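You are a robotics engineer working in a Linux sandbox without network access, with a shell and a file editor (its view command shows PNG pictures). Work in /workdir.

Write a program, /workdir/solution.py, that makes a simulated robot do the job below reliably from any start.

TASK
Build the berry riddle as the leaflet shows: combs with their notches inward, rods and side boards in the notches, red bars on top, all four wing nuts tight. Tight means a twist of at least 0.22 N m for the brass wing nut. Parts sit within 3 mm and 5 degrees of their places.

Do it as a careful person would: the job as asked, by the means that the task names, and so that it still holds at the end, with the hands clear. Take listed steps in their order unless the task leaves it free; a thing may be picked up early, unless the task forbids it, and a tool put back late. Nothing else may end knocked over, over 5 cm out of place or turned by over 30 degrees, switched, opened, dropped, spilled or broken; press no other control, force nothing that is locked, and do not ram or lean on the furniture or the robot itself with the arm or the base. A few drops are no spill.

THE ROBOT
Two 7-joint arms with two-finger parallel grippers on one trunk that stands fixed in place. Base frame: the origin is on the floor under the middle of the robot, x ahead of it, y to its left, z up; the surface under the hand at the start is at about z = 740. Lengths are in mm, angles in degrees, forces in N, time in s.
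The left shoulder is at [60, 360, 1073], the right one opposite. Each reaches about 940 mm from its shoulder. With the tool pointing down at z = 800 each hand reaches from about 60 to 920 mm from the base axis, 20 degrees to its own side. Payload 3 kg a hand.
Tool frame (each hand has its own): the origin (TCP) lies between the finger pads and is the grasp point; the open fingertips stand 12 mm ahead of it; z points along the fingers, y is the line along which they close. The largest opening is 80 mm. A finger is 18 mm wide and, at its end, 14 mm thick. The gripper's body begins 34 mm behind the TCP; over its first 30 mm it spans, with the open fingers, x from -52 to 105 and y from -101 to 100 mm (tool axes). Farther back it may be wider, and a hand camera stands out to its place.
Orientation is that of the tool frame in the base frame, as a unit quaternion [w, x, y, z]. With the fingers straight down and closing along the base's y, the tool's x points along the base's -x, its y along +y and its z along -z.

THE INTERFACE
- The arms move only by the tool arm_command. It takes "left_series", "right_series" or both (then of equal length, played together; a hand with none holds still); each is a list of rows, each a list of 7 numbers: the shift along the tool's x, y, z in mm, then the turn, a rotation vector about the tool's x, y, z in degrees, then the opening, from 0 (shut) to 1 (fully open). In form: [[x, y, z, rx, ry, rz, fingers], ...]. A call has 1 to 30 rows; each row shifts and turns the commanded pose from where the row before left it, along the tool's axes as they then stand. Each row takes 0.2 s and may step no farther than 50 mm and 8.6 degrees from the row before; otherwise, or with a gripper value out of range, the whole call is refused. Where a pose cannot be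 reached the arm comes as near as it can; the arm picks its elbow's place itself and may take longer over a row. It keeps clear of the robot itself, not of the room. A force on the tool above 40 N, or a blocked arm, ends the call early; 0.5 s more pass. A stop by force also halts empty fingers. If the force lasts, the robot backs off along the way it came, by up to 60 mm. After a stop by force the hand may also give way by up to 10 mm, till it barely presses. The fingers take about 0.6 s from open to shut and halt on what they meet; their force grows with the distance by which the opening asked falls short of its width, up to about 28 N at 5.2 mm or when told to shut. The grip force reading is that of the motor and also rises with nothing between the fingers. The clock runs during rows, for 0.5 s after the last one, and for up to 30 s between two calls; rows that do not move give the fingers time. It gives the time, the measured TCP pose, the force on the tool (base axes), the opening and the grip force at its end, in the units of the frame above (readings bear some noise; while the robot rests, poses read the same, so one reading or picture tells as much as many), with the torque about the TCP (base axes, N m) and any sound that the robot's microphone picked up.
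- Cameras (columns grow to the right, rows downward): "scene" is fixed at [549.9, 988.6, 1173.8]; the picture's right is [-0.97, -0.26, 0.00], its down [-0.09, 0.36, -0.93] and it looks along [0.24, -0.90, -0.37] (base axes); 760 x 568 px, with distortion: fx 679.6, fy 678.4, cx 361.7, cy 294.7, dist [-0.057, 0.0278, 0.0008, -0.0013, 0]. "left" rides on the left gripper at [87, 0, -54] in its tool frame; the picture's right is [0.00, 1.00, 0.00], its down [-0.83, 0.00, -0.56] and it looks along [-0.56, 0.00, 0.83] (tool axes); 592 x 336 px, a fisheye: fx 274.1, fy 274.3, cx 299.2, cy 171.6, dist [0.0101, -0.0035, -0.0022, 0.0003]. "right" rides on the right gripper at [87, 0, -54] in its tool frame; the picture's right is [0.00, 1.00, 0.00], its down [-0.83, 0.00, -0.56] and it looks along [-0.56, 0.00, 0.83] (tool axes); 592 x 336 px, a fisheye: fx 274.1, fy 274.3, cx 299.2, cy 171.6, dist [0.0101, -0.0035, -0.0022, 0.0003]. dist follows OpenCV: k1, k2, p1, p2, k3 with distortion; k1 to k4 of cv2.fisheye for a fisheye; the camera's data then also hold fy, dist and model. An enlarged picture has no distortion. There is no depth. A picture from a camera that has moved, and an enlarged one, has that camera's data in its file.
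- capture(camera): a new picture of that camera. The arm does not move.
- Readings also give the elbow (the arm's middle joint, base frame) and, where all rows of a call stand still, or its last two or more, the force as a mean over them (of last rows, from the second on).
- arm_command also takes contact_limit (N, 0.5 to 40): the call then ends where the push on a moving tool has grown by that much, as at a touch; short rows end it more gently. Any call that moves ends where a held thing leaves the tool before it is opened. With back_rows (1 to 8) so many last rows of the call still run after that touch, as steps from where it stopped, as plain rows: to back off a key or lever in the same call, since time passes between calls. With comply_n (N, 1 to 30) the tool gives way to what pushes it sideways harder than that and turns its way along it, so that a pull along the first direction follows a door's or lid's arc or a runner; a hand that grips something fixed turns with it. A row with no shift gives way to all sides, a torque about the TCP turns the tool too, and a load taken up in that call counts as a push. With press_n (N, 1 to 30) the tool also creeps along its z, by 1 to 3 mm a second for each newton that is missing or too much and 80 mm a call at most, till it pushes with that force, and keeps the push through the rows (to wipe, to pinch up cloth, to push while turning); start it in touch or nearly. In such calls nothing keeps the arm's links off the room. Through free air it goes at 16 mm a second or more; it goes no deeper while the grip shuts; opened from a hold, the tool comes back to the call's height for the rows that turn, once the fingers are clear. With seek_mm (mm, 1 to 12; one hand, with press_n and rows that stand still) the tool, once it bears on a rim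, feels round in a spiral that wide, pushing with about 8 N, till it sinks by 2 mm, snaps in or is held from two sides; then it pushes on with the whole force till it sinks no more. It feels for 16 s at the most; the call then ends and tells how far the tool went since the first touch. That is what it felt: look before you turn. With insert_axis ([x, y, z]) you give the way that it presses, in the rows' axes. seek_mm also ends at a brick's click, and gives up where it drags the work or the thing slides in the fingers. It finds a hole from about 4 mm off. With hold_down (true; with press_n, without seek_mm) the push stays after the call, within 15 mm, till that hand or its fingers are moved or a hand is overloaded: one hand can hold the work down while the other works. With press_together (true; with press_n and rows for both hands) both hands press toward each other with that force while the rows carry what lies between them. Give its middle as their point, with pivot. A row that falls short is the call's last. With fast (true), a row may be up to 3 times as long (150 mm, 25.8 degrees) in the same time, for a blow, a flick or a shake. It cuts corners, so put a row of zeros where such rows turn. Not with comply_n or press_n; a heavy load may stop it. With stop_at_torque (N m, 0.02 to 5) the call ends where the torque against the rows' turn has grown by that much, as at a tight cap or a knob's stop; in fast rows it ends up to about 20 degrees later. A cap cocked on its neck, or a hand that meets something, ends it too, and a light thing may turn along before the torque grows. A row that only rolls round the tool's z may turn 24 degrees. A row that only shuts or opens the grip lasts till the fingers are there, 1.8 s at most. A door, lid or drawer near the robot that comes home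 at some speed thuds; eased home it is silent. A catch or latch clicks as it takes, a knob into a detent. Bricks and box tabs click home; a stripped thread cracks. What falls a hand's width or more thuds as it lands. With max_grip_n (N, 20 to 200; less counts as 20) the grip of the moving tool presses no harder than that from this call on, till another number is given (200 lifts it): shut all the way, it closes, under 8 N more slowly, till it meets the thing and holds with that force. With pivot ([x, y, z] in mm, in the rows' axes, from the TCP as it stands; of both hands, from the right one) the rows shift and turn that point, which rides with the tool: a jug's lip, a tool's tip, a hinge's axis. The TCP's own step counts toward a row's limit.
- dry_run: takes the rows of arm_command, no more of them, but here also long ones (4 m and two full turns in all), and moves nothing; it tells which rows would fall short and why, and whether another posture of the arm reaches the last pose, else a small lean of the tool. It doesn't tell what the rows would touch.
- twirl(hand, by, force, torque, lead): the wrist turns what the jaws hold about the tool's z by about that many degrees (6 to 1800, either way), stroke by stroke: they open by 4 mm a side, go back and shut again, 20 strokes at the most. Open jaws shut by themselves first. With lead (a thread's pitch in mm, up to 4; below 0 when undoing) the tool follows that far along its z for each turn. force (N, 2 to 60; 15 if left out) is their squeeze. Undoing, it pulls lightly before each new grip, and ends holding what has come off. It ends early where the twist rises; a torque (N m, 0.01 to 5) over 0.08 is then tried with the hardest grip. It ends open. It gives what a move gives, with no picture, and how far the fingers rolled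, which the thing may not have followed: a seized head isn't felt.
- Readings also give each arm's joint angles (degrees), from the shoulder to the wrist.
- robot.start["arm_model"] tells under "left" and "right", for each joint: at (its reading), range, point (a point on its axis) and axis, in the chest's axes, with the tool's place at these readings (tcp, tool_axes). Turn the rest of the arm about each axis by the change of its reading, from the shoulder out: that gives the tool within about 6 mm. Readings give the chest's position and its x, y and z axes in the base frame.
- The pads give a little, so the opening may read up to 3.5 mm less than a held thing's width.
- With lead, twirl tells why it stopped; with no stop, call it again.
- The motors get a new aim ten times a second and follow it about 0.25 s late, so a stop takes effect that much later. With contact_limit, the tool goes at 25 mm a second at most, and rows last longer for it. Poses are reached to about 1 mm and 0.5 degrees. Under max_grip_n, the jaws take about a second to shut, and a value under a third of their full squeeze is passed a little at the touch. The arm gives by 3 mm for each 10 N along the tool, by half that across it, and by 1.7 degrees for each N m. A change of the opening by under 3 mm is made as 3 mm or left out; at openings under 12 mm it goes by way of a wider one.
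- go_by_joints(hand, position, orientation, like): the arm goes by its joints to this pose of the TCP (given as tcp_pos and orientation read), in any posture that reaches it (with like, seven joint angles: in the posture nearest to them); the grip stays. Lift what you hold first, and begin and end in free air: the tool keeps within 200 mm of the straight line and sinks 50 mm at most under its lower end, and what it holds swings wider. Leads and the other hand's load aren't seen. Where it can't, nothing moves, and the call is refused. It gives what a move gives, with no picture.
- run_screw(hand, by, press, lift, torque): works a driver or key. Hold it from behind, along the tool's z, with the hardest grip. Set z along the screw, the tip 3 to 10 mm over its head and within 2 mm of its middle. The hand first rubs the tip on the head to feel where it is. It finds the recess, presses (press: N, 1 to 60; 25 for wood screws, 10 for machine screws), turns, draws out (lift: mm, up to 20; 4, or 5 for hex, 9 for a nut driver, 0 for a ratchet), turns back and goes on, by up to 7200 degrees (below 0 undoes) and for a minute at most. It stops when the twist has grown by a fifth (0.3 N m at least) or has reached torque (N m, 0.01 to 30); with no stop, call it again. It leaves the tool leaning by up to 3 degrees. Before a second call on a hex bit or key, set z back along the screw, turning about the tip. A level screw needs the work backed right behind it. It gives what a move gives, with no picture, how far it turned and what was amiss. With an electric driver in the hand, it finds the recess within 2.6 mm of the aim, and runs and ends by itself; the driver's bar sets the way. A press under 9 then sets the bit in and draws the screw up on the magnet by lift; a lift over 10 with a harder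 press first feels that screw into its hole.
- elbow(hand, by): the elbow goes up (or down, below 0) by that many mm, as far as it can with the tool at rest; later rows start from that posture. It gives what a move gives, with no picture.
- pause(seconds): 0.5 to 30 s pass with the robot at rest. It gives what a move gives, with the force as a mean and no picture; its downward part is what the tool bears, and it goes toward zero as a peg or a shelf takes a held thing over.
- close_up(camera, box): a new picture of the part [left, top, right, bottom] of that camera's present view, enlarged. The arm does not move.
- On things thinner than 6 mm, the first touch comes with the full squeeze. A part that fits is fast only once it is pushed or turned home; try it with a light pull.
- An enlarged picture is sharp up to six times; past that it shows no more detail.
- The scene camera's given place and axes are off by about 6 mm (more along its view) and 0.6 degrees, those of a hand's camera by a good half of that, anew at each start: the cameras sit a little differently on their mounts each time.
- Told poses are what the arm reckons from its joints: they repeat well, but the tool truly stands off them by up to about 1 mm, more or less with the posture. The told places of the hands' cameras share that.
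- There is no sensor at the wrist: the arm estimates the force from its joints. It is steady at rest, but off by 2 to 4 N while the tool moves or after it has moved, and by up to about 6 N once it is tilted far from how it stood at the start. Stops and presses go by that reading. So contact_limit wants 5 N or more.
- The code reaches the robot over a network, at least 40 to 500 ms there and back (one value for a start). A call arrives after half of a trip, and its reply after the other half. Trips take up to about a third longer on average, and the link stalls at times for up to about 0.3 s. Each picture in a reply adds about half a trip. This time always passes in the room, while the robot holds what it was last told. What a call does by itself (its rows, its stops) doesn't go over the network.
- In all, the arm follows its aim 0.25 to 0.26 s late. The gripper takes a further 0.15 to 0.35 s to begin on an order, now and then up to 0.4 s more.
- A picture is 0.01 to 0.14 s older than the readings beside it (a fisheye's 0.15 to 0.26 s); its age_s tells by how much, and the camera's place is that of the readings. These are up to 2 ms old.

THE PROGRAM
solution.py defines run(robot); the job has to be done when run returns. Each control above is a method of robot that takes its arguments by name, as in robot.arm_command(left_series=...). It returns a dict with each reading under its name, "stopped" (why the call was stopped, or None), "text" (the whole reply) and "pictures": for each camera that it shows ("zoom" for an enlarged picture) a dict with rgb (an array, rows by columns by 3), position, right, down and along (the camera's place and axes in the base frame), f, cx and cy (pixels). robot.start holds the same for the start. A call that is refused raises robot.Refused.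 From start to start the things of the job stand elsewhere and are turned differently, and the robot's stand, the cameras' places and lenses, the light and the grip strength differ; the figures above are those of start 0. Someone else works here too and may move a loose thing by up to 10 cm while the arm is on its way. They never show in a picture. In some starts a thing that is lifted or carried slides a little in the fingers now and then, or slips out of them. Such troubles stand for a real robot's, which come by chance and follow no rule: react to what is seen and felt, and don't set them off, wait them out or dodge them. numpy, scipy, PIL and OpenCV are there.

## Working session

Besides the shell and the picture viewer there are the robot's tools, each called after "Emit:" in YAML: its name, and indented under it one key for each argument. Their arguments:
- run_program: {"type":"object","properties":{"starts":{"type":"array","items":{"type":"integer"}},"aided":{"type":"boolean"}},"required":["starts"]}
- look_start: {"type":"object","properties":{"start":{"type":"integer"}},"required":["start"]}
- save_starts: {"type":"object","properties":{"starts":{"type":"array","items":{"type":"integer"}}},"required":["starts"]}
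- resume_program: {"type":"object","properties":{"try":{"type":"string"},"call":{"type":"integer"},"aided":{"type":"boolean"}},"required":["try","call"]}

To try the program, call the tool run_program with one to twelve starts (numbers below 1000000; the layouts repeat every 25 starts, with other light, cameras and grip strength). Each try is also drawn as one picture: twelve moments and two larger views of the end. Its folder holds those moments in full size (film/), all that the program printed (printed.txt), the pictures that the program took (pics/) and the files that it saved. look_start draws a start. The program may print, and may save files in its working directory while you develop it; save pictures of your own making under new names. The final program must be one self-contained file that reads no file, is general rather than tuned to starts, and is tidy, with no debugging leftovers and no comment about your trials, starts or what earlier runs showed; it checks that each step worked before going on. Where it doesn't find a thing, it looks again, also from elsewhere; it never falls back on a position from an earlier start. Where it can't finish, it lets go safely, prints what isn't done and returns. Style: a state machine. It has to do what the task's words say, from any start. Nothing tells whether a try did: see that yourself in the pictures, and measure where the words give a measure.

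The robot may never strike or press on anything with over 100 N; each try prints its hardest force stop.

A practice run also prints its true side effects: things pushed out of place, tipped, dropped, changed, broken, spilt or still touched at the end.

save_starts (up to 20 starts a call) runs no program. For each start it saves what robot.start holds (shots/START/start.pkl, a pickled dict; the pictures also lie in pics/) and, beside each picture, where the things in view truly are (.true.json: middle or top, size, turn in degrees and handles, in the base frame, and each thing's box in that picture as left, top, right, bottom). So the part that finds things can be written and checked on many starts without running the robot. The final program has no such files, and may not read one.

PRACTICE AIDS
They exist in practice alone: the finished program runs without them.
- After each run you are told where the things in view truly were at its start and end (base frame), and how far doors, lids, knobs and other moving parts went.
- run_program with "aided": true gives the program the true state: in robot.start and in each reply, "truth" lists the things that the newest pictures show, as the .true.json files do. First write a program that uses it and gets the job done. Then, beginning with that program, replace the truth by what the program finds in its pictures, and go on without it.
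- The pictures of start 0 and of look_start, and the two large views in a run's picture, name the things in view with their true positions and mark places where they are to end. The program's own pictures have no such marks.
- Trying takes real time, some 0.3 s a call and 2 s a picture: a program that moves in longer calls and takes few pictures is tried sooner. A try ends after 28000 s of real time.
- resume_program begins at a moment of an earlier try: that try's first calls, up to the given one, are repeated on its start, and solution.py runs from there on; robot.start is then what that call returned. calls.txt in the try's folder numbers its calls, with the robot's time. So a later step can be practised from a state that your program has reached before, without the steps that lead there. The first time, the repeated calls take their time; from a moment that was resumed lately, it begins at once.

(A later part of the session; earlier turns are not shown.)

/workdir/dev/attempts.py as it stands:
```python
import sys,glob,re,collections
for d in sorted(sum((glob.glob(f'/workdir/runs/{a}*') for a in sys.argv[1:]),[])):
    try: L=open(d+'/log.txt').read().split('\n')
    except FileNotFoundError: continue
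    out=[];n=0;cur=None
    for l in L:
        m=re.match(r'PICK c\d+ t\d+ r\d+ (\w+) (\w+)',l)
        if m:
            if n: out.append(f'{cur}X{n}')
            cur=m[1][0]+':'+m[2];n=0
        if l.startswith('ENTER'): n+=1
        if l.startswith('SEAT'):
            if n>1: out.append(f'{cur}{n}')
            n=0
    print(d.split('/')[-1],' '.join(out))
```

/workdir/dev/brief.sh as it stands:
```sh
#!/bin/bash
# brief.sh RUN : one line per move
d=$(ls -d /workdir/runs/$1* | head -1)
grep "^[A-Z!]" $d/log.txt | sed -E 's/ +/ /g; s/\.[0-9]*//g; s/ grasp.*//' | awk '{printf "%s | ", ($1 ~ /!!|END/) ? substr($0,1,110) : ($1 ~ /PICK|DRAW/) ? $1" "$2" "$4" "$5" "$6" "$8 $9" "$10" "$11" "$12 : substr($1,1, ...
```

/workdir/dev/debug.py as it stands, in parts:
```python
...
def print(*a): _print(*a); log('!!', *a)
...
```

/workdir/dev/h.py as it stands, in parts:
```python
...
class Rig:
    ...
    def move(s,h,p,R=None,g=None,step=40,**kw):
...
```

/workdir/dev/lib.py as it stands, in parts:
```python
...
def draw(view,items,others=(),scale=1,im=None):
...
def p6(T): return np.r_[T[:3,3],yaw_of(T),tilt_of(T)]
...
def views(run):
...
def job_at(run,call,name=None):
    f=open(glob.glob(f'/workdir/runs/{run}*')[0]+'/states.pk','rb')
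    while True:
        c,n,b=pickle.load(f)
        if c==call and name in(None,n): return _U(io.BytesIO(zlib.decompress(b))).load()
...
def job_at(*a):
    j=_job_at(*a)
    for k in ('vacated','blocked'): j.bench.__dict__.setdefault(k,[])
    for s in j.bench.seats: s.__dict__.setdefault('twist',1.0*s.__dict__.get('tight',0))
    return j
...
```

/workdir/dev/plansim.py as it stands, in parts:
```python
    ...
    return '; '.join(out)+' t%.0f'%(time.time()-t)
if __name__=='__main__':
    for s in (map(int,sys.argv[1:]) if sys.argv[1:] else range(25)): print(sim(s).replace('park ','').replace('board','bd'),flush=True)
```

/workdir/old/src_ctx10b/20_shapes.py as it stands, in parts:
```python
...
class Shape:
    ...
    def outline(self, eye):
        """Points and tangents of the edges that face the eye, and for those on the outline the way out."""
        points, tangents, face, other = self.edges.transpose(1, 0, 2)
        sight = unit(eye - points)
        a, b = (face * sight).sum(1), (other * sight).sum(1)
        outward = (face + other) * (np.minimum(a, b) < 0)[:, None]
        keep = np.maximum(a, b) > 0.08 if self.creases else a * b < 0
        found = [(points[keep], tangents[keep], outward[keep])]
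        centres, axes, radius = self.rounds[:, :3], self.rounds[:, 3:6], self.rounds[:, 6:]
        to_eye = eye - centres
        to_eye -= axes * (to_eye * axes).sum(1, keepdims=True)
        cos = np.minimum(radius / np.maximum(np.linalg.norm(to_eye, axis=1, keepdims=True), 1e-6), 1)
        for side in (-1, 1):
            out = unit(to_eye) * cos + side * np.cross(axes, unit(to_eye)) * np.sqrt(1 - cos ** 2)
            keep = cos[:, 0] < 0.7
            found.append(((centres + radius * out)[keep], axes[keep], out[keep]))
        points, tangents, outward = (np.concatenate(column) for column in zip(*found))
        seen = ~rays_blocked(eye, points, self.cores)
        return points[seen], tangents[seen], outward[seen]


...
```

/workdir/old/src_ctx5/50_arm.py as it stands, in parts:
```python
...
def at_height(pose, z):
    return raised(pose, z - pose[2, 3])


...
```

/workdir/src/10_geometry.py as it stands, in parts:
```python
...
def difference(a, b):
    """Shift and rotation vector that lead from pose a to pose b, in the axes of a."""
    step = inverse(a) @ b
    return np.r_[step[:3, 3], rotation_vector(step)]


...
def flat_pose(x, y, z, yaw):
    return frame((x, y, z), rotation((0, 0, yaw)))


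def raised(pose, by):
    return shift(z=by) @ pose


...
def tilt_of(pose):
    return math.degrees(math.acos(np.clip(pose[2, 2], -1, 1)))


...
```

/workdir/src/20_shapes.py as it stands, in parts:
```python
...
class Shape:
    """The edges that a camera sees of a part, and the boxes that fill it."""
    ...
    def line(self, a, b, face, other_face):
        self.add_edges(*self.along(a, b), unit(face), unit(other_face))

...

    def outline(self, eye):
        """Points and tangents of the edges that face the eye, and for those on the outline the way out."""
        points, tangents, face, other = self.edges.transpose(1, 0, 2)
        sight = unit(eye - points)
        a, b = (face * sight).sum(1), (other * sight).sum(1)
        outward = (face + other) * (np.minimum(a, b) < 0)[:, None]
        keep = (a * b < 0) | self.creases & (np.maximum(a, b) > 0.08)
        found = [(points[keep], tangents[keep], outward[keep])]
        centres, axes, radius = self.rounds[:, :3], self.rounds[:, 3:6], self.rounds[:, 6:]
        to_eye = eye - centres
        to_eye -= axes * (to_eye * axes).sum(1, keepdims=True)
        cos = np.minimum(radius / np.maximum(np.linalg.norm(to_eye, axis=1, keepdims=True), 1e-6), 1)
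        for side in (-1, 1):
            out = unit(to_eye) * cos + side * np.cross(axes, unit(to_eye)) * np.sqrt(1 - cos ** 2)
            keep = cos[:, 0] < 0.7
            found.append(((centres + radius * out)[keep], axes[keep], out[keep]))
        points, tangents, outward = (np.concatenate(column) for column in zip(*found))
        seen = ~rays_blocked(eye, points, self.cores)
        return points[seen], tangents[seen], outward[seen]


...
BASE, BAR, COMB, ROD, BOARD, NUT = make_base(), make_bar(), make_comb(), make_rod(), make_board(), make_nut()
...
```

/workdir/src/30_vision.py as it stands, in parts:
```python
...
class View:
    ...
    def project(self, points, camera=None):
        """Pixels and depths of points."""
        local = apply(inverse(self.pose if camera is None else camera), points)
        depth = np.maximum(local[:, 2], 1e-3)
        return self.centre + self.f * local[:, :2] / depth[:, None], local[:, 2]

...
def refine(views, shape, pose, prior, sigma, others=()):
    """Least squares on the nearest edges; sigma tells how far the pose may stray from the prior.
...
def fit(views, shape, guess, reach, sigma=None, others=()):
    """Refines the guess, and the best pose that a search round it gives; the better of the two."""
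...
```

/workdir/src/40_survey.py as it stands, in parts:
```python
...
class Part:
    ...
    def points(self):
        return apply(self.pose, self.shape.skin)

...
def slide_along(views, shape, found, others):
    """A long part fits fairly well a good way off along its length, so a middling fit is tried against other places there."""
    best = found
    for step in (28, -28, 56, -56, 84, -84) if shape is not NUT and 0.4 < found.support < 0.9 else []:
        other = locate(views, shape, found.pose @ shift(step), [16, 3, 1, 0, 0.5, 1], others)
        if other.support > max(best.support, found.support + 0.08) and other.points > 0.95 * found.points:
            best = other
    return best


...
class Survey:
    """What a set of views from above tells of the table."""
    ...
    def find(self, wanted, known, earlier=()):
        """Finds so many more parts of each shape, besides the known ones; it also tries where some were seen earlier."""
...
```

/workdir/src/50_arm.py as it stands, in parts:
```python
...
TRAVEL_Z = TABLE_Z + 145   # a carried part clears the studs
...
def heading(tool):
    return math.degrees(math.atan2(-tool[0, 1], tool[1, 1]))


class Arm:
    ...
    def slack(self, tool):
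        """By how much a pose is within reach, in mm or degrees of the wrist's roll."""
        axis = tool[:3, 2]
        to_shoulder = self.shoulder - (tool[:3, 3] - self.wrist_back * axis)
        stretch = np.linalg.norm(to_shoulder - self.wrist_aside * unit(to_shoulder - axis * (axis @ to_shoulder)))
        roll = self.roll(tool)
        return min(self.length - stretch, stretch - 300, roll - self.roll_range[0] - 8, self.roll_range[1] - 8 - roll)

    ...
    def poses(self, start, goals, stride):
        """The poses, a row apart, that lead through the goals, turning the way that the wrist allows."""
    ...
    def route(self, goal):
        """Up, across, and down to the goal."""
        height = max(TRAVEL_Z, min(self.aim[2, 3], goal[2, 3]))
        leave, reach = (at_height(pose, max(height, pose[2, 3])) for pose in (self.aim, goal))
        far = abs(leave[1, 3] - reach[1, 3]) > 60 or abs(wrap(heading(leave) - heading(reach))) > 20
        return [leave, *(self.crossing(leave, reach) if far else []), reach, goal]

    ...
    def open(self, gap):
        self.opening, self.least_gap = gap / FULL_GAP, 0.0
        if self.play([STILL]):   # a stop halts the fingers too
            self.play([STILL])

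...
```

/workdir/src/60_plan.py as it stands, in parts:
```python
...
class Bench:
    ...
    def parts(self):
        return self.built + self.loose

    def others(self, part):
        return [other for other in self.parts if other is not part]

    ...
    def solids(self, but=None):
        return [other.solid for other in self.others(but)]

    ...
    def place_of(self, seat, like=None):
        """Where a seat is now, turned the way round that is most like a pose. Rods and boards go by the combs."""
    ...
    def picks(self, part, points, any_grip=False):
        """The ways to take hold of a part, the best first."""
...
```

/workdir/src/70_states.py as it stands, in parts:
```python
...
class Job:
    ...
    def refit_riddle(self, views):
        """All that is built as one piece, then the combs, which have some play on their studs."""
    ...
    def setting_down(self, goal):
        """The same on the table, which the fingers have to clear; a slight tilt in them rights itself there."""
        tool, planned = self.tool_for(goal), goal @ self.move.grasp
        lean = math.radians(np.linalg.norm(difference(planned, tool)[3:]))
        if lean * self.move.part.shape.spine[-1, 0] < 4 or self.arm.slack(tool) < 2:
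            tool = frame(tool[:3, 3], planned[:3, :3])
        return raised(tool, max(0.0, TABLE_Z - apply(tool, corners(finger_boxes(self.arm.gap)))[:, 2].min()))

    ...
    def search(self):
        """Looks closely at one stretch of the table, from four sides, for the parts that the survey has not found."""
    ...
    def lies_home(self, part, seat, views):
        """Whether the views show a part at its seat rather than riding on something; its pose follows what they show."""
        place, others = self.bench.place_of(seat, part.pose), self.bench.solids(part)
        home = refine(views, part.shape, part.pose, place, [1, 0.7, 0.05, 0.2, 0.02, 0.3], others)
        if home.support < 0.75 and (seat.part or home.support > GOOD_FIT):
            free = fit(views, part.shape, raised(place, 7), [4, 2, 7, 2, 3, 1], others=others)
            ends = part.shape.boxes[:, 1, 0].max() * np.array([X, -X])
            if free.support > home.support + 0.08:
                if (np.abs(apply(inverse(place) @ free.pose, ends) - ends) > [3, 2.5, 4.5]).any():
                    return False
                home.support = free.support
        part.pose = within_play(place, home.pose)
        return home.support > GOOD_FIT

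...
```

View /tmp/a.png

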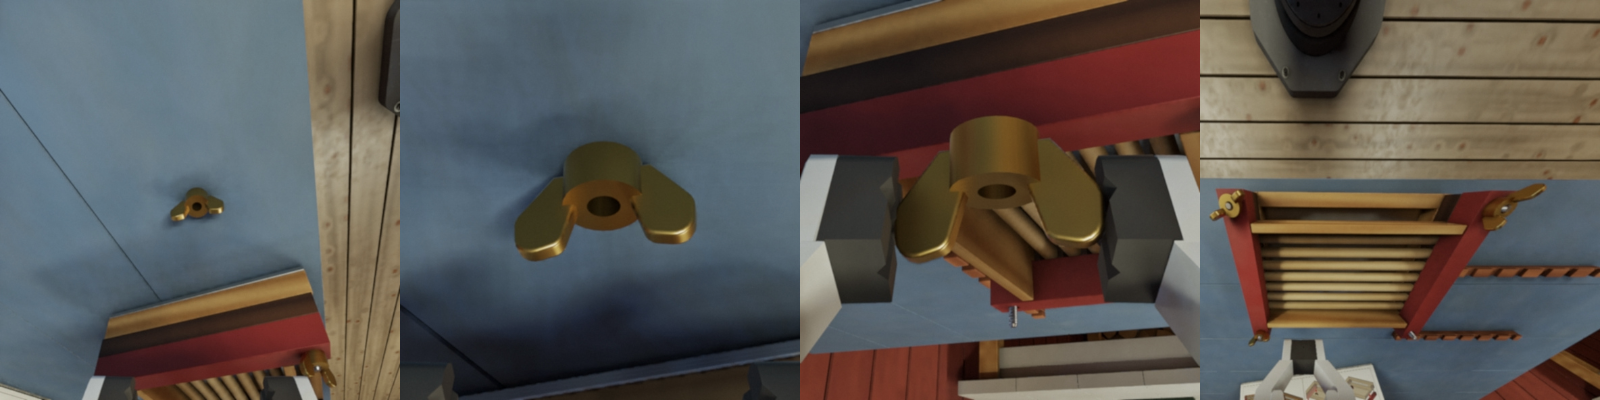

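```bash
cd /workdir && sed -n 1,75p src/50_arm.py; cat > /tmp/e.py <<'EOF'
from lib import *
j=job_at('040_start139',785,'PARK'); a=j.arm
goal=at_height(j.setting_down(j.move.goal),TRAVEL_Z); r=a.route(goal)
for p in a.poses(a.aim,r,45): print(p[:3,3].round(),round(heading(p)),round(a.slack(p)),end=' | ')
print(); j=job_at('040_start139',774,'PICK'); B=j.bench; part=j.move.part
P=B.picks(part,B.points(B.others(part)),any_grip=True)
for m in P[:8]: print(round(m.cost),m.arm.name,m.grip.width,m.grip.heights,round(heading(m.tool)),round(tilt_of(m.tool)))
EOF
./py /tmp/e.py
```

```text
# ---------------------------------------------------------------- the arms

DOWN = frame(turn=np.diag([-1.0, 1.0, -1.0]))
MOUNT = frame((86.6, 0, -53.9), rotation((0, -34.2, 0)) @ np.c_[Y, -X, Z])
FULL_GAP = 80.0
STILL = np.zeros(6)
TRAVEL_Z = TABLE_Z + 145   # a carried part clears the studs
TRAVEL_X = 770.0           # and the leaflet
OUT_OF_REACH = "it did not get where it was sent"
EASY_POSTURE = [0, -15, 0, 135, 0, 60, 0]   # the joints' angles at home


class Setback(Exception):
    """A step did not go as planned."""


class Misjudged(Setback):
    """A part lies otherwise than the plan took it to."""


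def tool_pose(x, y, z, yaw=0.0, pitch=0.0):
    """Fingers down; at yaw 0 the camera is on the robot's side, and pitch raises it."""
    return flat_pose(x, y, z, yaw) @ DOWN @ spin(y=pitch)


def heading(tool):
    return math.degrees(math.atan2(-tool[0, 1], tool[1, 1]))


class Arm:
    def __init__(self, robot, name, readings, corrections):
        self.robot, self.name, self.readings, self.corrections = robot, name, readings, corrections
        self.side = 1 if name == "left" else -1
        self.lens = robot.start["pictures"][name]
        model = robot.start["arm_model"][name]
        points = np.array(model["point"])
        self.shoulder = points[0] + robot.start["chest position"]
        self.length = np.linalg.norm(points[3] - points[0]) + np.linalg.norm(points[4] - points[3])
        to_wrist = np.array(model["tool_axes"]) @ (points[4] - model["tcp"])
        self.wrist_back, self.wrist_aside = -to_wrist[2], math.hypot(*to_wrist[:2])
        self.roll_range = model["range"][6]
        self.opening = min(1.0, self.gap / FULL_GAP)
        self.home = tool_pose(430, 430 * self.side, 1060)
        self.aim = self.pose   # the pose that the arm was last told to take
        self.least_gap = 0.0   # while the fingers hold something
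        self.cast = None       # of its camera, at the first look over the table

    def reading(self, name):
        return self.readings[f"{self.name}_{name}"]

    @property
    def pose(self):
        w, x, y, z = self.reading("orientation")
        return frame(self.reading("tcp_pos"), Rotation.from_quat([x, y, z, w]).as_matrix())

    @property
    def gap(self):
        return self.reading("finger_gap")

    @property
    def twist(self):
        """The torque against a clockwise turn, seen from above."""
        return self.reading("wrist_torque")[2]

    def azimuth(self, tool):
        x, y, _ = tool[:3, 3] - self.shoulder
        return math.degrees(math.atan2(y, x))

    def roll(self, tool):
        """About how the wrist's last joint stands at a pose."""
        middle = np.mean(self.roll_range)
        return middle + wrap(self.side * (heading(tool) - self.azimuth(tool)) - middle)

    def slack(self, tool):
        """By how much a pose is within reach, in mm or degrees of the wrist's roll."""
[ 647. -220.  885.] 68 146 | [ 645. -190.  885.] 60 155 | [ 643. -159.  885.] 52 144 | [ 641. -129.  885.] 44 134 | [639. -99. 885.] 36 123 | [637. -69. 885.] 28 113 | [635. -39. 885.] 20 102 | [633.  -9. 885.] 13 92 | [631.  21. 885.] 5 82 | [629.  51. 885.] -3 72 | [627.  81. 885.] -11 62 | [625. 111. 885.] -19 52 | [623. 141. 885.] -27 42 | [621. 171. 885.] -35 32 | [619. 201. 885.] -43 15 | 
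32 right 35.8 (18,) 81 180
37 right 35.8 (18,) 68 180
37 right 35.8 (18,) 94 180
41 right 35.8 (18,) 81 165
43 right 16.5 (13.6,) -31 136
46 right 35.8 (18,) 68 165
46 right 35.8 (18,) 94 165
57 right 35.8 (18,) -86 155
```

```bash
cd /workdir && awk '/^PICK c381/,/^RECOVER c440/' runs/040_start139/log.txt | grep -E "^(ENTER|PICK|!!)|sink|stud|stop|bar s" | cut -c1-150 | head -44; echo; awk '/^PICK c460/,/^CHECK c493/' runs/040_start139/log.txt | grep -E "^(ENTER|SEAT|!!)|sink|stud|stop" | cut -c1-150
```

```text
PICK c381 t684 r874 right bar at [ 816.09 -294.7   740.01    6.57    0.  ] to [ 682.33 -117.39  792.03    0.28    0.  ] grasp [-34.   0.  17.] gap 36.
    fit v127 bar s0.91 n257 [-0.22 -0.58 -0.38 -0.02  0.15 -0.08]
    refine v127 bar s0.96 n273 [-0.23  0.   -0.    0.    0.   -0.01]
    fit v128 bar s0.96 n205 [ 0.52  0.32 -0.16  0.01 -0.08 -0.01]
    refine v128 bar s0.96 n205 [-0.12 -0.01 -0.    0.   -0.    0.01]
    sink 40.3 [-0.09 -0.98  0.1   0.64 -0.33 -0.3 ] F [ 0.6 -0.2  1.3]
    fit v129 bar s0.93 n138 [-0.37  0.09  0.4   0.31 -0.22  0.3 ]
    fit v131 bar s0.88 n141 [-0.05  0.02 -0.1   0.02  0.09  0.01]
    fit v131 stud s1.00 n26 [-0.03  0.   -0.   -0.   -0.   -0.  ]
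ENTER c397 t712 r895
    stop c398 stopped in row 3 (right hand): the force on the tool changed by as much as was asked; the commanded pose now lies on the row's line, as 
    sink 13.0 [ -1.71  -0.88 -10.39   0.45  -0.29   0.08] F [0.8 2.2 0.1]
    fit v132 bar s0.82 n130 [-0.06  0.01 -0.08  0.02  0.13  0.01]
    fit v134 bar s0.88 n140 [ 0.03  0.   -0.   -0.05 -0.02  0.02]
    fit v134 stud s1.00 n20 [ 0.41  0.    0.   -0.   -0.   -0.  ]
ENTER c405 t723 r907
    stop c406 stopped in row 5 (right hand): the force on the tool changed by as much as was asked; the commanded pose now lies on the row's line, as 
    sink 13.0 [ 0.36 -0.17 -9.86  0.04 -0.09 -0.46] F [0.7 1.5 0. ]
    fit v135 bar s0.84 n132 [-0.01  0.02  0.01  0.04 -0.02  0.01]
    fit v136 bar s0.88 n144 [ 0.03 -0.03  0.08 -0.05 -0.06  0.  ]
    fit v136 stud s1.00 n20 [-0.31  0.   -0.   -0.   -0.   -0.  ]
ENTER c411 t731 r916
    stop c412 stopped in row 5 (right hand): the force on the tool changed by as much as was asked; the commanded pose now lies on the row's line, as 
    sink 13.0 [ 0.23  0.33 -9.2  -0.01 -0.21  0.06] F [ 2.1  0.8 -0.4]
    fit v137 bar s0.84 n134 [-0.04  0.02 -0.08  0.04  0.06  0.  ]
    fit v138 bar s0.89 n144 [ 0.02 -0.02  0.03 -0.06 -0.03  0.01]
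    fit v138 stud s1.00 n21 [ 0.38  0.   -0.   -0.    0.   -0.  ]
ENTER c417 t738 r923
    stop c418 stopped in row 5 (right hand): the force on the tool changed by as much as was asked; the commanded pose now lies on the row's line, as 
    sink 13.0 [-0.99  0.06 -9.89 -0.   -0.2   0.  ] F [ 0.7  0.8 -1.4]
    fit v139 bar s0.84 n131 [-0.02  0.03 -0.06 -0.01  0.06  0.01]
    fit v141 bar s0.89 n138 [ 0.01 -0.01 -0.04 -0.01  0.02  0.  ]
    fit v141 stud s1.00 n17 [ 0.25  0.    0.   -0.    0.   -0.  ]
ENTER c425 t750 r936
    stop c426 stopped in row 5 (right hand): the force on the tool changed by as much as was asked; the commanded pose now lies on the row's line, as 
    sink 13.0 [-0.24  0.3  -9.91 -0.11 -0.1   0.23] F [ 0.5  0.7 -0.2]
    fit v142 bar s0.85 n131 [-0.02  0.02  0.05 -0.02 -0.05 -0.  ]
    fit v143 bar s0.88 n138 [ 0.05 -0.01  0.01 -0.02 -0.03  0.01]
    fit v143 stud s1.00 n19 [ 0.15  0.   -0.   -0.    0.   -0.  ]
ENTER c431 t757 r943
    stop c432 stopped in row 5 (right hand): the force on the tool changed by as much as was asked; the commanded pose now lies on the row's line, as 
    sink 13.0 [ 0.2  -0.34 -9.9  -0.1  -0.09 -0.27] F [ 0.8 -0.2  0.2]
    fit v144 bar s0.83 n133 [-0.01 -0.03  0.13 -0.   -0.12 -0.02]
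    fit v145 bar s0.86 n137 [ 0.03  0.   -0.05 -0.01  0.01  0.01]

    sink 41.8 [ 0.58 -0.49  0.1   0.06  0.59 -0.25] F [-0.1  0.8  1.2]
    fit v158 stud s1.00 n16 [ 0.37  0.   -0.   -0.    0.   -0.  ]
ENTER c477 t837 r1013
    stop c478 stopped in row 5 (right hand): the force on the tool changed by as much as was asked; the commanded pose now lies on the row's line, as 
    sink 13.0 [ -0.38   0.31 -11.     0.18   0.13  -0.16] F [-0.3  1.2  0.6]
    fit v161 stud s1.00 n14 [ 0.49  0.   -0.   -0.    0.   -0.  ]
ENTER c485 t848 r1025
    sink 13.0 [ 1.09 -0.62  0.07 -0.02  0.44 -0.1 ] F [-1.4  0.8 -0.7]
    sink 9.0 [ 1.01 -0.04 -0.83 -0.13  0.44  0.13] F [-2.9  4.1 -0.4]
SEAT c490 t855 r1033
    sink 19.3 [ 1.09  0.04 -0.93 -0.13  0.33  0.13] F [-0.6  3.6  1.1]
```

```bash
cd /workdir && dev/brief.sh 040_start143 | grep -B1 -A2 '!! [AC]' | cut -c1-300 | head -12; grep -B7 -A1 '!! AIM' runs/040_start143/log.txt | cut -c1-220; grep -B22 -A4 '!! CHECK' runs/040_start143/log.txt | cut -c1-200 | grep -v " rod "; for s in 142 144 145; do grep -B8 'lies otherwise' runs/040_start$s/log.txt | cut -c1-170 | grep -E "^PICK|fit|recons"; done
```

```text
PICK c336 r882 left board [610284 739 90 0 | APPc346 | AIMc348 | ENTc352 | SEAc354 | CHEc357 | CHOc361 | 
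PICK c361 r919 right board [739 -460 740 0 | APPc372 | AIMc374 | !! AIM: the right hand was stopped: it did not get where it was sent | RECc375 | PARc375 | RECc381 | CHEc382 | !! CHECK: a board does not lie home | SURc388 | SEAc399 | SURc408 | SEAc417 | SEAc426 | CHOc435 | 
PICK c435 r1127 right board [740 -459 740 0 | APPc446 | AIMc448 | ENTc451 | SEAc453 | CHEc456 | CHOc460 | 
PICK c460 r1172 right bar [826 -373 740 4 | APPc470 | AIMc472 | ENTc475 | SEAc480 | CHEc483 | CHOc487 | 
--
PICK c760 r1909 left nut [609188 740 -60 0 | APPc771 | AIMc773 | ENTc776 | SEAc778 | TIGc779 | CHOc830 | 
FINc830 | !! A nut is tight, at 0 N m | !! A nut is tight, at 0 N m | !! A nut is tight, at 0 N m | !! A nut is tight, at 0 N m | END c832 t1958 r2101 {'left': array([-2, 0, -5, -0, -0, 0]), 'right': array([ 0, -1, -0, -0, -0, -0])} | 
    fit v122 board s0.96 n151 [-0.36 -0.06  1.17  0.38 -0.35  0.14]
APPROACH c372 t817 r934
    fit v123 riddle s0.84 n707 [-0.25 -0.25 -0.35 -0.03 -0.14  0.6 ]
    refine v123 riddle s0.83 n702 [-0.11  0.02 -0.01  0.   -0.   -0.02]
    refine v123 comb s0.86 n333 [-0.15  0.09  0.    0.   -0.   -0.13]
    refine v123 comb s0.82 n83 [-0.08 -0.38 -0.   -0.   -0.   -0.11]
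AIM c374 t822 r939
!! AIM: the right hand was stopped: it did not get where it was sent
RECOVER c375 t825 r940
!! AIM: the right hand was stopped: it did not get where it was sent
RECOVER c375 t825 r940
PARK c375 t825 r940
    fit v124 board s0.98 n161 [ 0.15 -0.02  0.01 -0.21 -0.12  0.11]
    sink 48.4 [-0.03  0.29 -1.2   0.    0.08  0.38] F [-0.3  0.4  1.1]
RECOVER c381 t838 r950
CHECK c382 t840 r951
    unwind right [112.4, -74.5, -99.1, 98.8, -75.7, 79.1, 28.8] -> [-6.5, -29.6, -4.0, 149.7, -2.3, 59.9, -8.5] [-0.7   0.4   0.1   0.    0.    0.23] t6
    fit v125 riddle s0.81 n1642 [ 0.09  0.5   0.56  0.33 -0.14  0.08]
    refine v125 riddle s0.79 n1596 [ 0.03 -0.44  0.02  0.   -0.   -0.03]
    refine v125 comb s0.75 n483 [ 0.5  -0.16 -0.    0.    0.    0.04]
    refine v125 comb s0.68 n387 [-0.15  0.65 -0.    0.   -0.   -0.07]
    refine v125 board s0.14 n51 [-0.19  0.14  0.   -0.01 -0.   -0.07]
    refine v125 board s0.72 n616 [ 0.08 -0.13  0.05 -0.14 -0.   -0.29]
    fit v125 board s0.90 n774 [ 3.9   0.67 -4.68 -0.58  0.39 -0.14]
!! CHECK: a board does not lie home
SURVEY c388 t853 r960
    unwind left [-133.2, 48.1, 129.2, 147.3, -37.3, 72.1, 20.5] -> [-7.0, -29.6, -3.5, 149.6, -2.0, 60.2, -8.8] [-0.4   0.1  -0.3   0.    0.23 -0.23] t7
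    fit v127 riddle s0.83 n1709 [ 0.31  0.63 -0.    0.    0.   -0.32]
    found 7 bar 827 -374 740 y4 t0; bar 844 -311 740 y0 t0; board 741 -460 740 y0 t0; nut 621 -407 740 y-7 t0; nut 631 -323 740 y-1 t0; nut 729 -237 740 y154 t0; nut 643 -258 740 y167 t0
PICK c89 t188 r319 right comb at [ 819.57 -241.45  740.01  179.92    0.  ] to [681.51 117.16 772.   179.81   0.  ] grasp [-34.   0.  15.] gap 28.00000001513955 short 0 ro
    fit v32 comb s0.99 n451 [-0.32  0.45 -0.41 -0.09  0.06  0.11]
    fit v33 comb s0.17 n55 [-1.66 -1.16 -0.   -0.01 -0.08 -0.94]
    fit v33 comb s0.75 n251 [-7.17 -7.13 -0.73  0.46  0.43 -2.04]
    reconsider v33 s0.72 -> s0.94 [ 791.94 -233.55  740.    178.05    0.  ]
    fit v10 base s0.97 n647 [ 0.04 -2.6  -1.4  -0.13  0.46 -0.14]
    fit v11 riddle s0.76 n866 [ 0.22  1.08 -0.    0.    0.    0.04]
PICK c31 t72 r181 left board at [666.03 -26.83 746.16  89.46   0.08] to [ 670. -100.  740.   90.    0.] grasp [-38.    0.   33.5] gap 20.00059696650763 short 0 roll 0
    fit v15 board s0.85 n246 [ 5.48 -0.54 -0.19  0.74  0.04 -0.  ]
    reconsider v15 s0.85 -> s0.94 [666.87   3.31 745.72  89.43   0.81]
    fit v20 riddle s0.81 n924 [-0.05 -0.1  -0.    0.    0.   -0.02]
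PICK c59 t148 r304 right board at [620.06 -12.2  744.64  94.81   0.18] to [ 680. -376.  740.   90.    0.] grasp [-38.    0.   33.5] gap 20.000014676558813 short 0 roll 0
    fit v24 board s0.81 n233 [ 2.41 -0.85 -0.15  0.18 -0.06  0.13]
    reconsider v24 s0.79 -> s1.00 [618.82  14.24 740.    94.92   0.  ]
    fit v11 riddle s0.10 n113 [12.78 -9.45 -0.   -0.    0.   -1.27]
    fit v11 riddle s0.11 n98 [  9.65 -13.18   0.    -0.    -0.     2.44]
    fit v11 riddle s0.09 n80 [-5.19 -4.19  0.   -0.   -0.   -4.75]
PICK c31 t66 r403 left board at [675.42 -61.43 749.49  89.69   0.35] to [ 590. -148.  740.   90.    0.] grasp [-38.    0.   33.5] gap 17.00188159870131 short 0 roll 0
    fit v15 board s0.79 n225 [ 1.51 -1.71 -0.22  0.01  0.06 -0.02]
    reconsider v15 s0.79 -> s0.94 [677.31 -32.26 748.88  89.65   0.54]
```

```bash
cd /workdir && cat > /tmp/k.py <<'EOF'
from lib import *
import lib,textwrap
new=Shape.outline
src=open('/workdir/src/20_shapes.py').read(); i=src.index('    def outline'); j=src.index('\n\n',i)
exec(textwrap.dedent(src[i:j]).replace("keep = (a * b < 0) | self.creases & (np.maximum(a, b) > 0.08)","keep = np.maximum(a, b) > 0.08 if self.creases else a * b < 0")); old=outline
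if __name__=='__main__':
  sa=lib.slide_along
  def sa2(views,shape,found,others):
    r=sa(views,shape,found,others)
    if shape is BOARD or r is not found: print('   ',shape.name,round(found.support,2),found.points,p6(found.pose),'->',round(r.support,2),r.points,p6(r.pose))
    return r
  lib.slide_along=sa2
  for run in ('040_start144','040_start145'):
    V=views(run); vs=[V[n] for n in range(11,15)]
    for o in (old,new):
        Shape.outline=o; print(run,o is new)
        f=Survey(vs).find({BOARD:2,ROD:7,COMB:2,BAR:2},[Part(BASE,vs[0].parts[0][1])])
  V=views('040_start143'); j=job_at('040_start143',388,'SURVEY'); vs=[V[125],V[126]]
  j=job_at('040_start143',382,'CHECK'); j.refit_riddle(vs)
  for o in (old,new):
    Shape.outline=o; B=j.bench
    for s in B.seats:
        if s.shape is BOARD and s.part:
            place,others=B.place_of(s,s.part.pose),B.solids(s.part)
            h=refine(vs,BOARD,s.part.pose,place,[1, 0.7, 0.05, 0.2, 0.02, 0.3],others); fr=fit(vs,BOARD,raised(place,7),[4,2,7,2,3,1],others=others)
            print(p6(place),round(h.support,2),h.points,difference(place,h.pose),round(fr.support,2),fr.points,difference(place,fr.pose))
EOF
./py /tmp/k.py
```

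```text
040_start144 False
    board 0.54 343 [667.18  -5.56 740.    90.25   0.  ] -> 0.75 460 [665.74 -22.94 746.9   89.44   0.21]
040_start144 True
    board 0.58 357 [667.38  -5.49 740.01  90.07   0.  ] -> 0.72 411 [666.03 -27.32 746.12  89.47   0.03]
040_start145 False
    board 0.51 316 [677.71 -30.71 740.01  90.67   0.  ] -> 0.71 445 [675.83 -13.81 749.37  89.61   0.28]
040_start145 True
    board 0.61 322 [644.82 -19.46 740.    93.48   0.  ] -> 0.82 428 [643.21 -35.11 749.55  93.4    0.01]
    board 0.57 396 [677.75 -30.81 740.    90.68   0.  ] -> 0.73 518 [675.7  -12.63 749.72  89.61   0.24]
[614.99  -1.15 780.02  90.99   0.  ] 0.76 581 [ 0.15  0.06  0.06 -0.26  0.   -0.04] 0.93 701 [ 3.73  0.32  2.35 -1.16  0.27 -0.09]
[614.99  -1.15 780.02  90.99   0.  ] 0.71 606 [ 0.27  0.53  0.05 -0.12 -0.   -0.2 ] 0.9 773 [ 3.9   0.74  2.37 -0.53  0.35 -0.13]
```

```bash
cd /workdir && sed -i 's/found.pose @ shift(step), \[16, 3, 1, 0, 0.5, 1\], others/found.pose @ shift(step), [16, 3, 0, 0, 0, 1], others/' src/40_survey.py && cat > /tmp/e.py <<'EOF'
from lib import *
V=views('040_start145'); T=[flat_pose(677.75,-30.81,740,90.68),flat_pose(644.82,-19.46,740,93.48)]
ims=[]
for n in (11,13):
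    v=V[n]; im=draw(v,[(BOARD,t) for t in T],scale=3); c=v.project(np.array([[660,-25,760.]]))[0][0]*3
    x0=int(np.clip(c[0]-450,0,im.shape[1]-900)); ims.append(im[int(c[1])-150:int(c[1])+150,x0:x0+900])
print({k:difference(np.eye(4),c) for k,c in V[11].corrections.items()})
V=views('040_start143'); vs=[V[125],V[126]]; j=job_at('040_start143',382,'CHECK'); j.refit_riddle(vs); B=j.bench
s=[s for s in B.seats if s.shape is BOARD and s.part][0]; place=B.place_of(s,s.part.pose)
b=np.hstack([cv2.resize(draw(v,[(BOARD,place)],B.solids(s.part),scale=2),(900,900),interpolation=cv2.INTER_AREA) for v in vs])
cv2.imwrite('/tmp/a.png',np.vstack([np.hstack(ims),b]))
EOF
./py /tmp/e.py
```

```text
{'left': array([-1.88, -0.48, -0.54, -0.2 , -0.06, -0.09]), 'right': array([-2.77, -0.94, 11.27,  0.08, -0.12,  0.12])}
```

View /tmp/a.png

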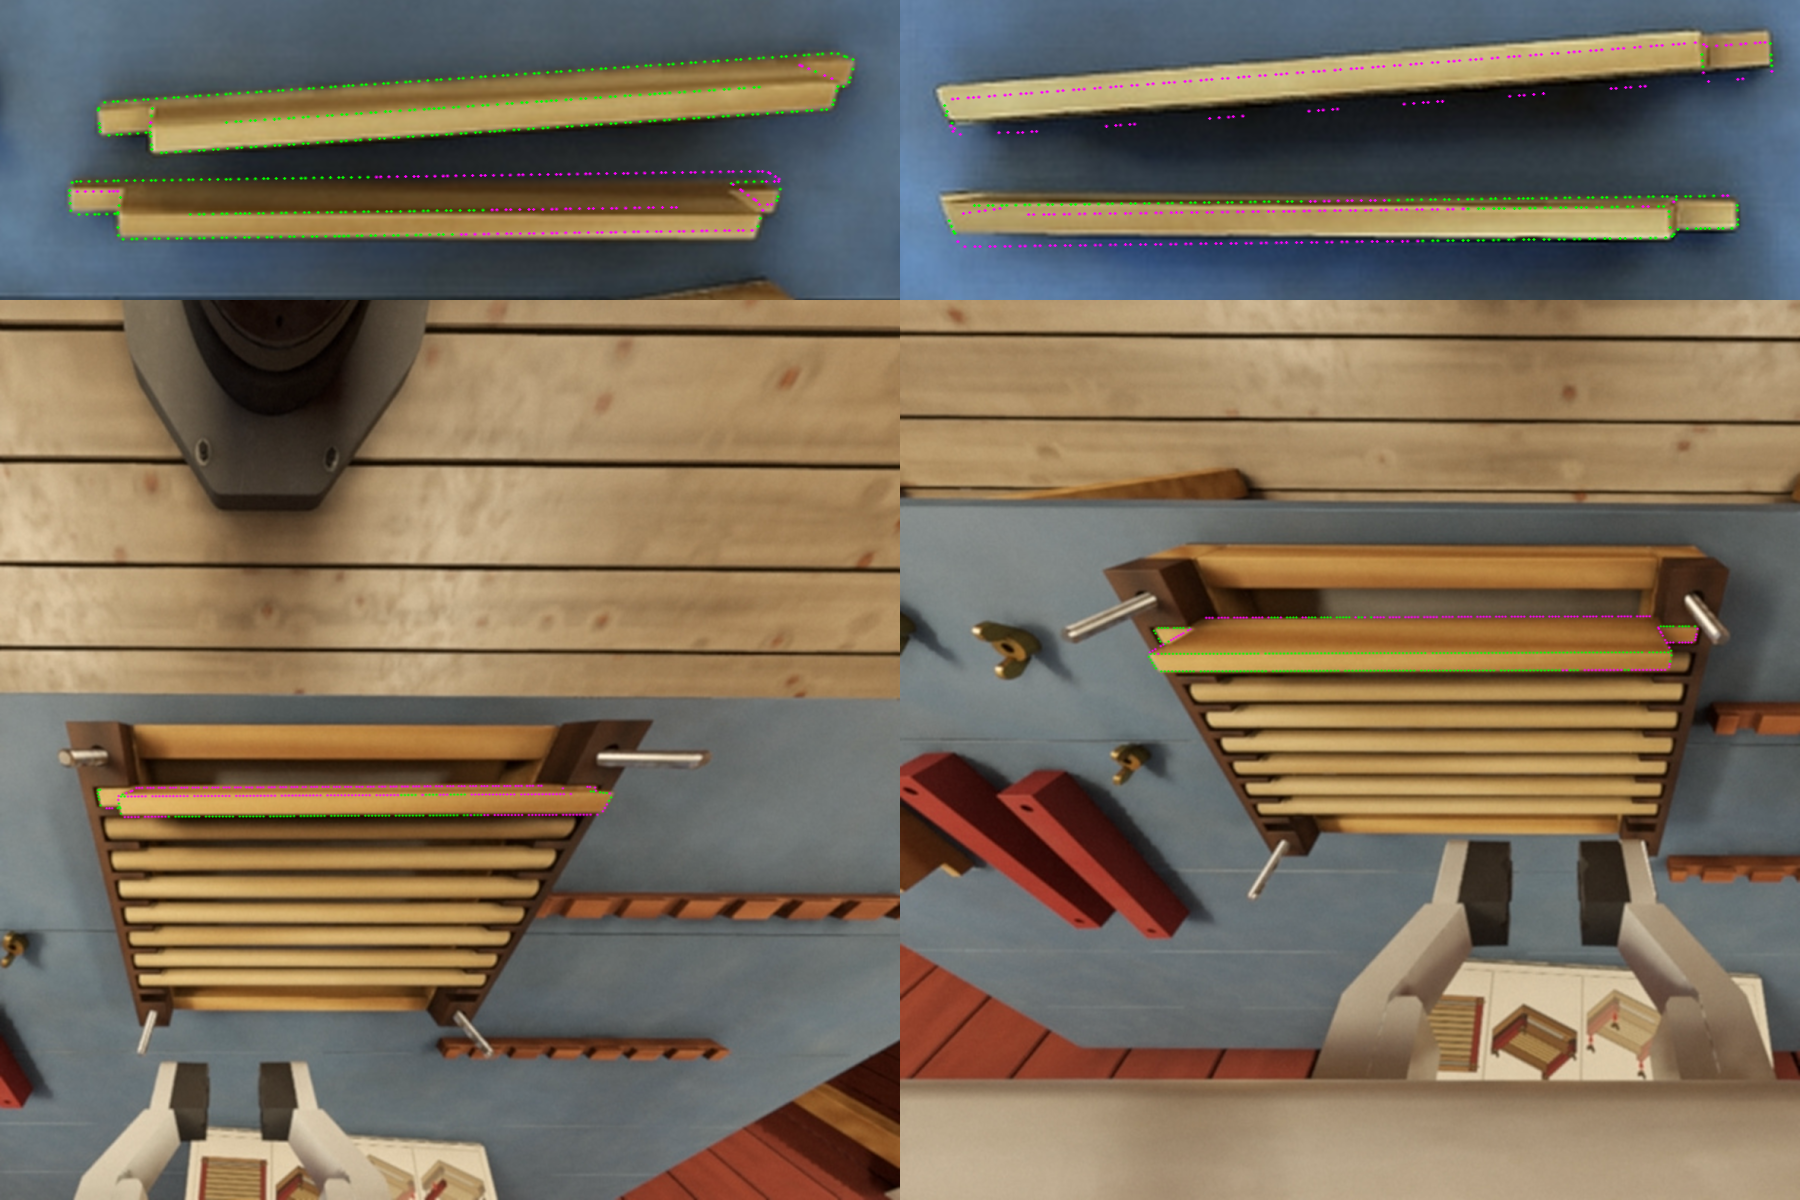

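```bash
cd /workdir && sed -i 's/- ends) > \[3, 2.5, 4.5\]).any()/- ends) > [6, 2.5, 4.5]).any()/' src/70_states.py && cat > /tmp/e.py <<'EOF'
from lib import *
V=views('040_start139')
print({k:difference(np.eye(4),c) for k,c in V[131].corrections.items()})
for n in (130,133,140,157,160):
    v=V[n]; print(n,v.state,p6(v.tool),[(s.name,p6(p)) for s,p in v.fits][:2])
for n in (131,134,136,138,141,143,145,158,161):
    v=V[n]; print(n,v.state,'tool',p6(v.tool)[:3],round(heading(v.tool),2),[(s.name,p6(p)[:4]) for s,p in v.fits])
print([(t['name'],t['centre'],t['yaw']) for t in (V[130].truth or [])][:1])
ims=[cv2.resize(draw(V[n],V[n].fits[:2]),(592,592)) for n in (130,131,132)]
cv2.imwrite('/tmp/a.png',np.hstack(ims))
EOF
./py /tmp/e.py; python3 dev/attempts.py 040 | tail -15
```

```text
{'left': array([ 0.69, -2.51,  0.08,  0.03, -0.15,  0.21]), 'right': array([-2.67,  0.83, -1.15,  0.04,  0.3 , -0.37])}
130 APPROACH [ 652.01    0.05  911.63 -179.76  179.29] [('base', array([681.53,   1.39, 740.48,  90.32,   0.33])), ('base', array([682.09,   1.46, 740.01,  90.29,   0.  ]))]
133 APPROACH [ 653.66    1.39  914.9  -179.82  179.86] [('base', array([681.51,   1.02, 740.53,  90.29,   0.32])), ('base', array([682.09,   0.95, 740.01,  90.27,   0.  ]))]
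140 APPROACH [654.92   1.05 915.16 179.65 179.68] [('base', array([681.23,   1.44, 741.  ,  90.23,   0.43])), ('base', array([682.07,   1.2 , 740.01,  90.29,   0.  ]))]
157 APPROACH [ 654.48    0.66  915.33 -179.8   179.55] [('base', array([681.41,   1.23, 740.87,  90.26,   0.19])), ('base', array([681.87,   1.16, 740.02,  90.28,   0.  ]))]
160 APPROACH [654.35   0.94 914.29 179.85 179.5 ] [('base', array([681.37,   1.22, 740.7 ,  90.25,   0.19])), ('base', array([681.82,   1.22, 740.02,  90.27,   0.  ]))]
131 AIM tool [ 651.03 -117.67  861.04] -0.13 [('bar', array([ 684.62, -117.88,  843.85,    0.19])), ('stud', array([ 599.69, -116.99,  740.01,   90.29]))]
134 AIM tool [ 649.5  -117.33  860.85] 0.29 [('bar', array([ 683.  , -117.12,  843.44,    0.62])), ('stud', array([ 599.64, -117.02,  740.01,   90.27]))]
136 AIM tool [ 650.18 -116.96  860.03] -0.2 [('bar', array([ 683.69, -117.04,  842.7 ,    0.15])), ('stud', array([ 599.64, -117.33,  740.01,   90.27]))]
138 AIM tool [ 649.99 -117.7   860.14] -0.21 [('bar', array([ 683.48, -117.8 ,  842.76,    0.14])), ('stud', array([ 599.64, -116.95,  740.01,   90.27]))]
141 AIM tool [ 649.68 -117.09  860.41] -0.29 [('bar', array([ 683.  , -117.15,  842.61,    0.08])), ('stud', array([ 599.67, -116.97,  740.01,   90.29]))]
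143 AIM tool [ 649.88 -117.46  860.11] 0.1 [('bar', array([ 683.22, -117.31,  842.36,    0.47])), ('stud', array([ 599.67, -116.82,  740.01,   90.29]))]
145 AIM tool [ 649.72 -116.69  860.22] -0.42 [('bar', array([ 683.06, -116.88,  842.53,   -0.06])), ('stud', array([ 599.67, -117.01,  740.01,   90.29]))]
158 AIM tool [ 648.3  -117.47  860.27] 0.11 [('bar', array([ 682.49, -117.48,  843.4 ,    0.3 ])), ('stud', array([ 599.45, -116.89,  740.02,   90.28]))]
161 AIM tool [ 647.84 -117.5   858.98] 0.06 [('bar', array([ 682.13, -117.47,  842.33,    0.3 ])), ('stud', array([ 599.38, -116.68,  740.02,   90.27]))]
[]
040_start135 r:nut2 r:nut3
040_start136 
040_start137 
040_start138 r:board2 r:nut3 r:nut3
040_start139 r:comb4 r:barX7 r:bar2 r:nut2
040_start140 r:nut3 r:nut3 l:nut2
040_start141 r:nut3 r:nut3
040_start142 
040_start143 
040_start144 r:bar4 r:nut2
040_start145 r:nut2 r:nut5
040_start146 r:nut3 r:nut3 l:nut3
```

View /tmp/a.png

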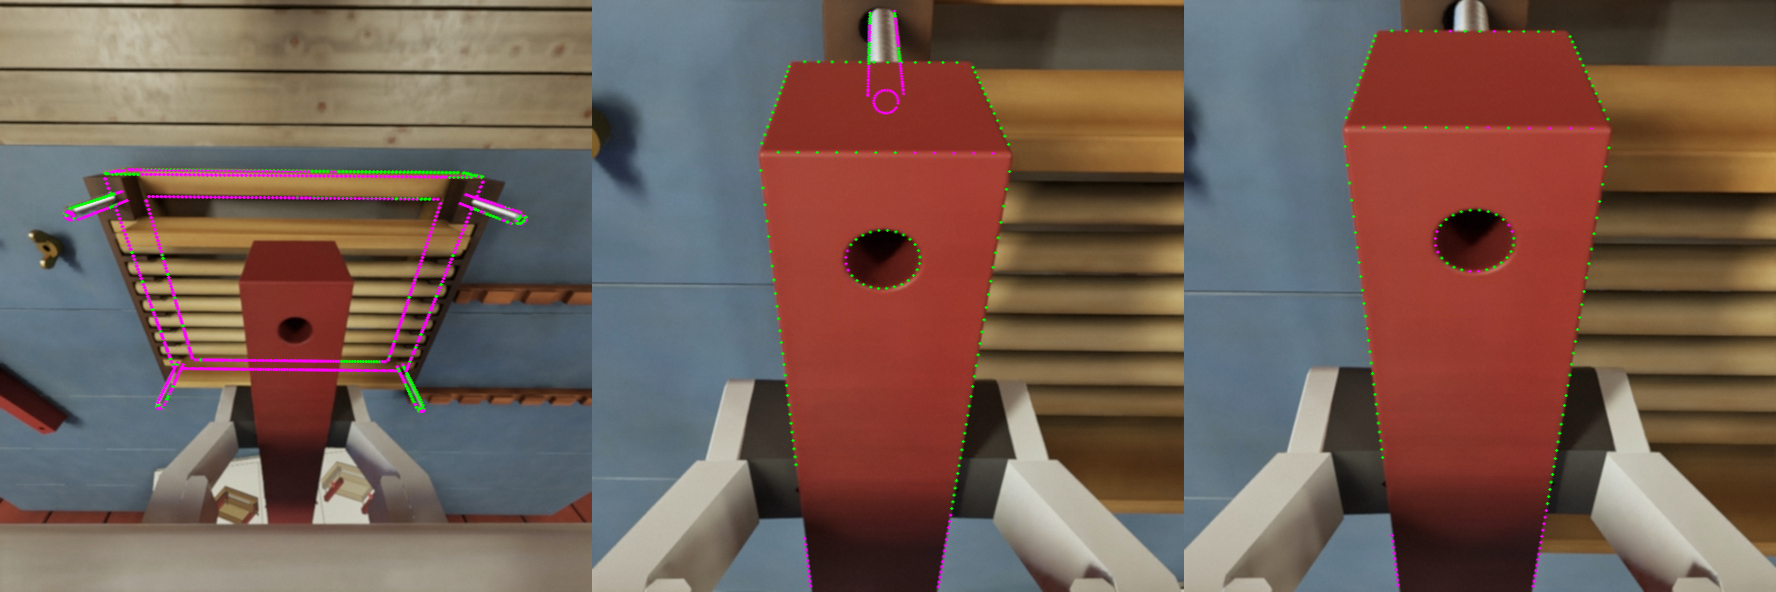

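```bash
cd /workdir && python3 dev/attempts.py 034 | cut -c5- | tr '\n' ';'; echo; python3 dev/attempts.py 038 | cut -c5- | tr '\n' ';'; echo; cat dev/nutstat.py
```

```text
start79 r:bar2;start80 r:nut3;start81 r:bar3 r:nut2;start82 ;start83 l:rod3;start84 r:bar2 r:nut2;start85 r:nut2;start86 r:bar3 r:bar2 r:nut2 r:nut2;start87 l:nut2;start88 ;start89 r:nut2 r:nut5;start90 r:bar3;
start100 r:bar2 l:nut2 r:nut3;start112 r:nut2 l:nut3;start113 l:nut6 r:nut3;start114 r:nut2;start115 r:nut3;start116 r:comb2 l:nut2;start117 r:nut3;start118 r:nut2;start119 r:nut3;start120 r:nut3;start121 ;start122 r:bar2;
from lib import *
from lib import _U
import io,zlib
for d in sorted(sum((glob.glob(f'/workdir/runs/{a}*') for a in sys.argv[1:]),[])):
    f=open(d+'/states.pk','rb'); S=[]
    while True:
        try: S.append(pickle.load(f))
        except EOFError: break
    T={}
    f=open(d+'/views.pk','rb')
    while True:
        try: e=pickle.load(f)
        except EOFError: break
        if isinstance(e,dict) and e['state']=='AIM' and e['part']=='nut': T[e['call']]=(e.get('truth'),e['tool'],e['held'])
    for i,(c,n,b) in enumerate(S):
        if n!='ENTER': continue
        try: j=_U(io.BytesIO(zlib.decompress(b))).load()
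        except Exception as e: continue
        if j.move.part.shape is not NUT: continue
        ok=S[i+1][1]=='SEAT'; a=j.arm; h=j.held; plan=inverse(j.move.grasp)
        seat=j.seat_pose(); lev=tool_pose(*a.pose[:3,3],heading(a.pose))
        nut=a.pose@h; miss=(nut[:3,3]-seat[:3,3])@lev[:3,:3]
        dpl=(a.pose[:3,:3]@(h[:3,3]-plan[:3,3]))@lev[:3,:3]
        tr=''
        k=max(k for k in T if k<=c); truth,tool,h0=T[k]
        if truth:
            est=apply(tool@h,[0,0,10.])
            for t in truth:
                if 'nut' in t['name'] and np.linalg.norm(np.array(t['centre'])-est)<6: tr+=' nut_err '+str((est-np.array(t['centre']))@lev[:3,:3])
            for t in truth:
                if 'base' in t['name']:
                    B=flat_pose(*t['centre'][:2],740,t['yaw']); P=min((apply(B,[x,y,78]) for x,y in STUD_PLACES),key=lambda p:np.linalg.norm(p-seat[:3,3]))
                    tr+=' base_err '+str(((j.bench.base.pose[:3,3]-B[:3,3])@lev[:3,:3])[:2])
        print(d[-10:].replace('_start','_'),a.name[0],c,'OK ' if ok else 'BAD',j.attempts,'miss',miss[:2],'held-plan',dpl,'tilt %.1f'%tilt_of(nut),'lean %.0f'%math.degrees(math.acos(-a.pose[2,2])),'gap',a.gap,tr)
```

```bash
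cd /workdir && for b in 034 038 040; do ./py dev/nutstat.py ${b}_ > /tmp/n$b.txt; done; cat > /tmp/e.py <<'EOF'
import re,numpy as np,cv2
im=np.full((420,1260,3),255,np.uint8)
for i,b in enumerate(('034','038','040')):
    R=[]
    for l in open(f'/tmp/n{b}.txt'):
        m=re.search(r'(OK|BAD) +(\d+) miss \[(.*?)\] held-plan \[(.*?)\]',l); R.append([m[1]=='OK',int(m[2]),*map(float,m[3].split()),*map(float,m[4].split())])
    R=np.array(R); ok=R[:,0]>0
    print(b,len(R),'first ok',ok[R[:,1]==0].mean().round(2),'ok mean',R[ok,2:].mean(0).round(2),'bad mean',R[~ok,2:].mean(0).round(2))
    c=np.array([210+420*i,210]); cv2.line(im,(c[0]-200,210),(c[0]+200,210),(200,200,200)); cv2.line(im,(c[0],10),(c[0],410),(200,200,200)); cv2.circle(im,tuple(map(int,c)),80,(200,200,200))
    for r in R: cv2.circle(im,(int(c[0]+80*r[2]),int(210-80*r[3])),4,(0,160,0) if r[0] else (0,0,255),-1)
cv2.imwrite('/tmp/a.png',im)
EOF
python3 /tmp/e.py
```

```text
034 61 first ok 0.81 ok mean [ 0.44 -0.01  0.15 -0.14 -0.36] bad mean [ 0.05 -0.07  0.56 -0.11 -0.94]
038 72 first ok 0.73 ok mean [ 0.59 -0.03  0.02 -0.1  -0.11] bad mean [ 1.07 -0.01 -0.39  0.    0.13]
040 48 first ok 0.68 ok mean [ 0.54 -0.06 -0.26 -0.08 -0.23] bad mean [ 1.25 -0.02 -0.72 -0.07  0.05]Traceback (most recent call last):
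  File "/workdir/dev/nutstat.py", line 34, in <module>
    print(d[-10:].replace('_start','_'),a.name[0],c,'OK ' if ok else 'BAD',j.attempts,'miss',miss[:2],'held-plan',dpl,'tilt %.1f'%tilt_of(nut),'lean %.0f'%math.degrees(math.acos(-a.pose[2,2])),'gap',a.gap,tr)
                                                                                                                                                                        ~~~~~~~~~^^^^^^^^^^^^^^
ValueError: math domain error
```

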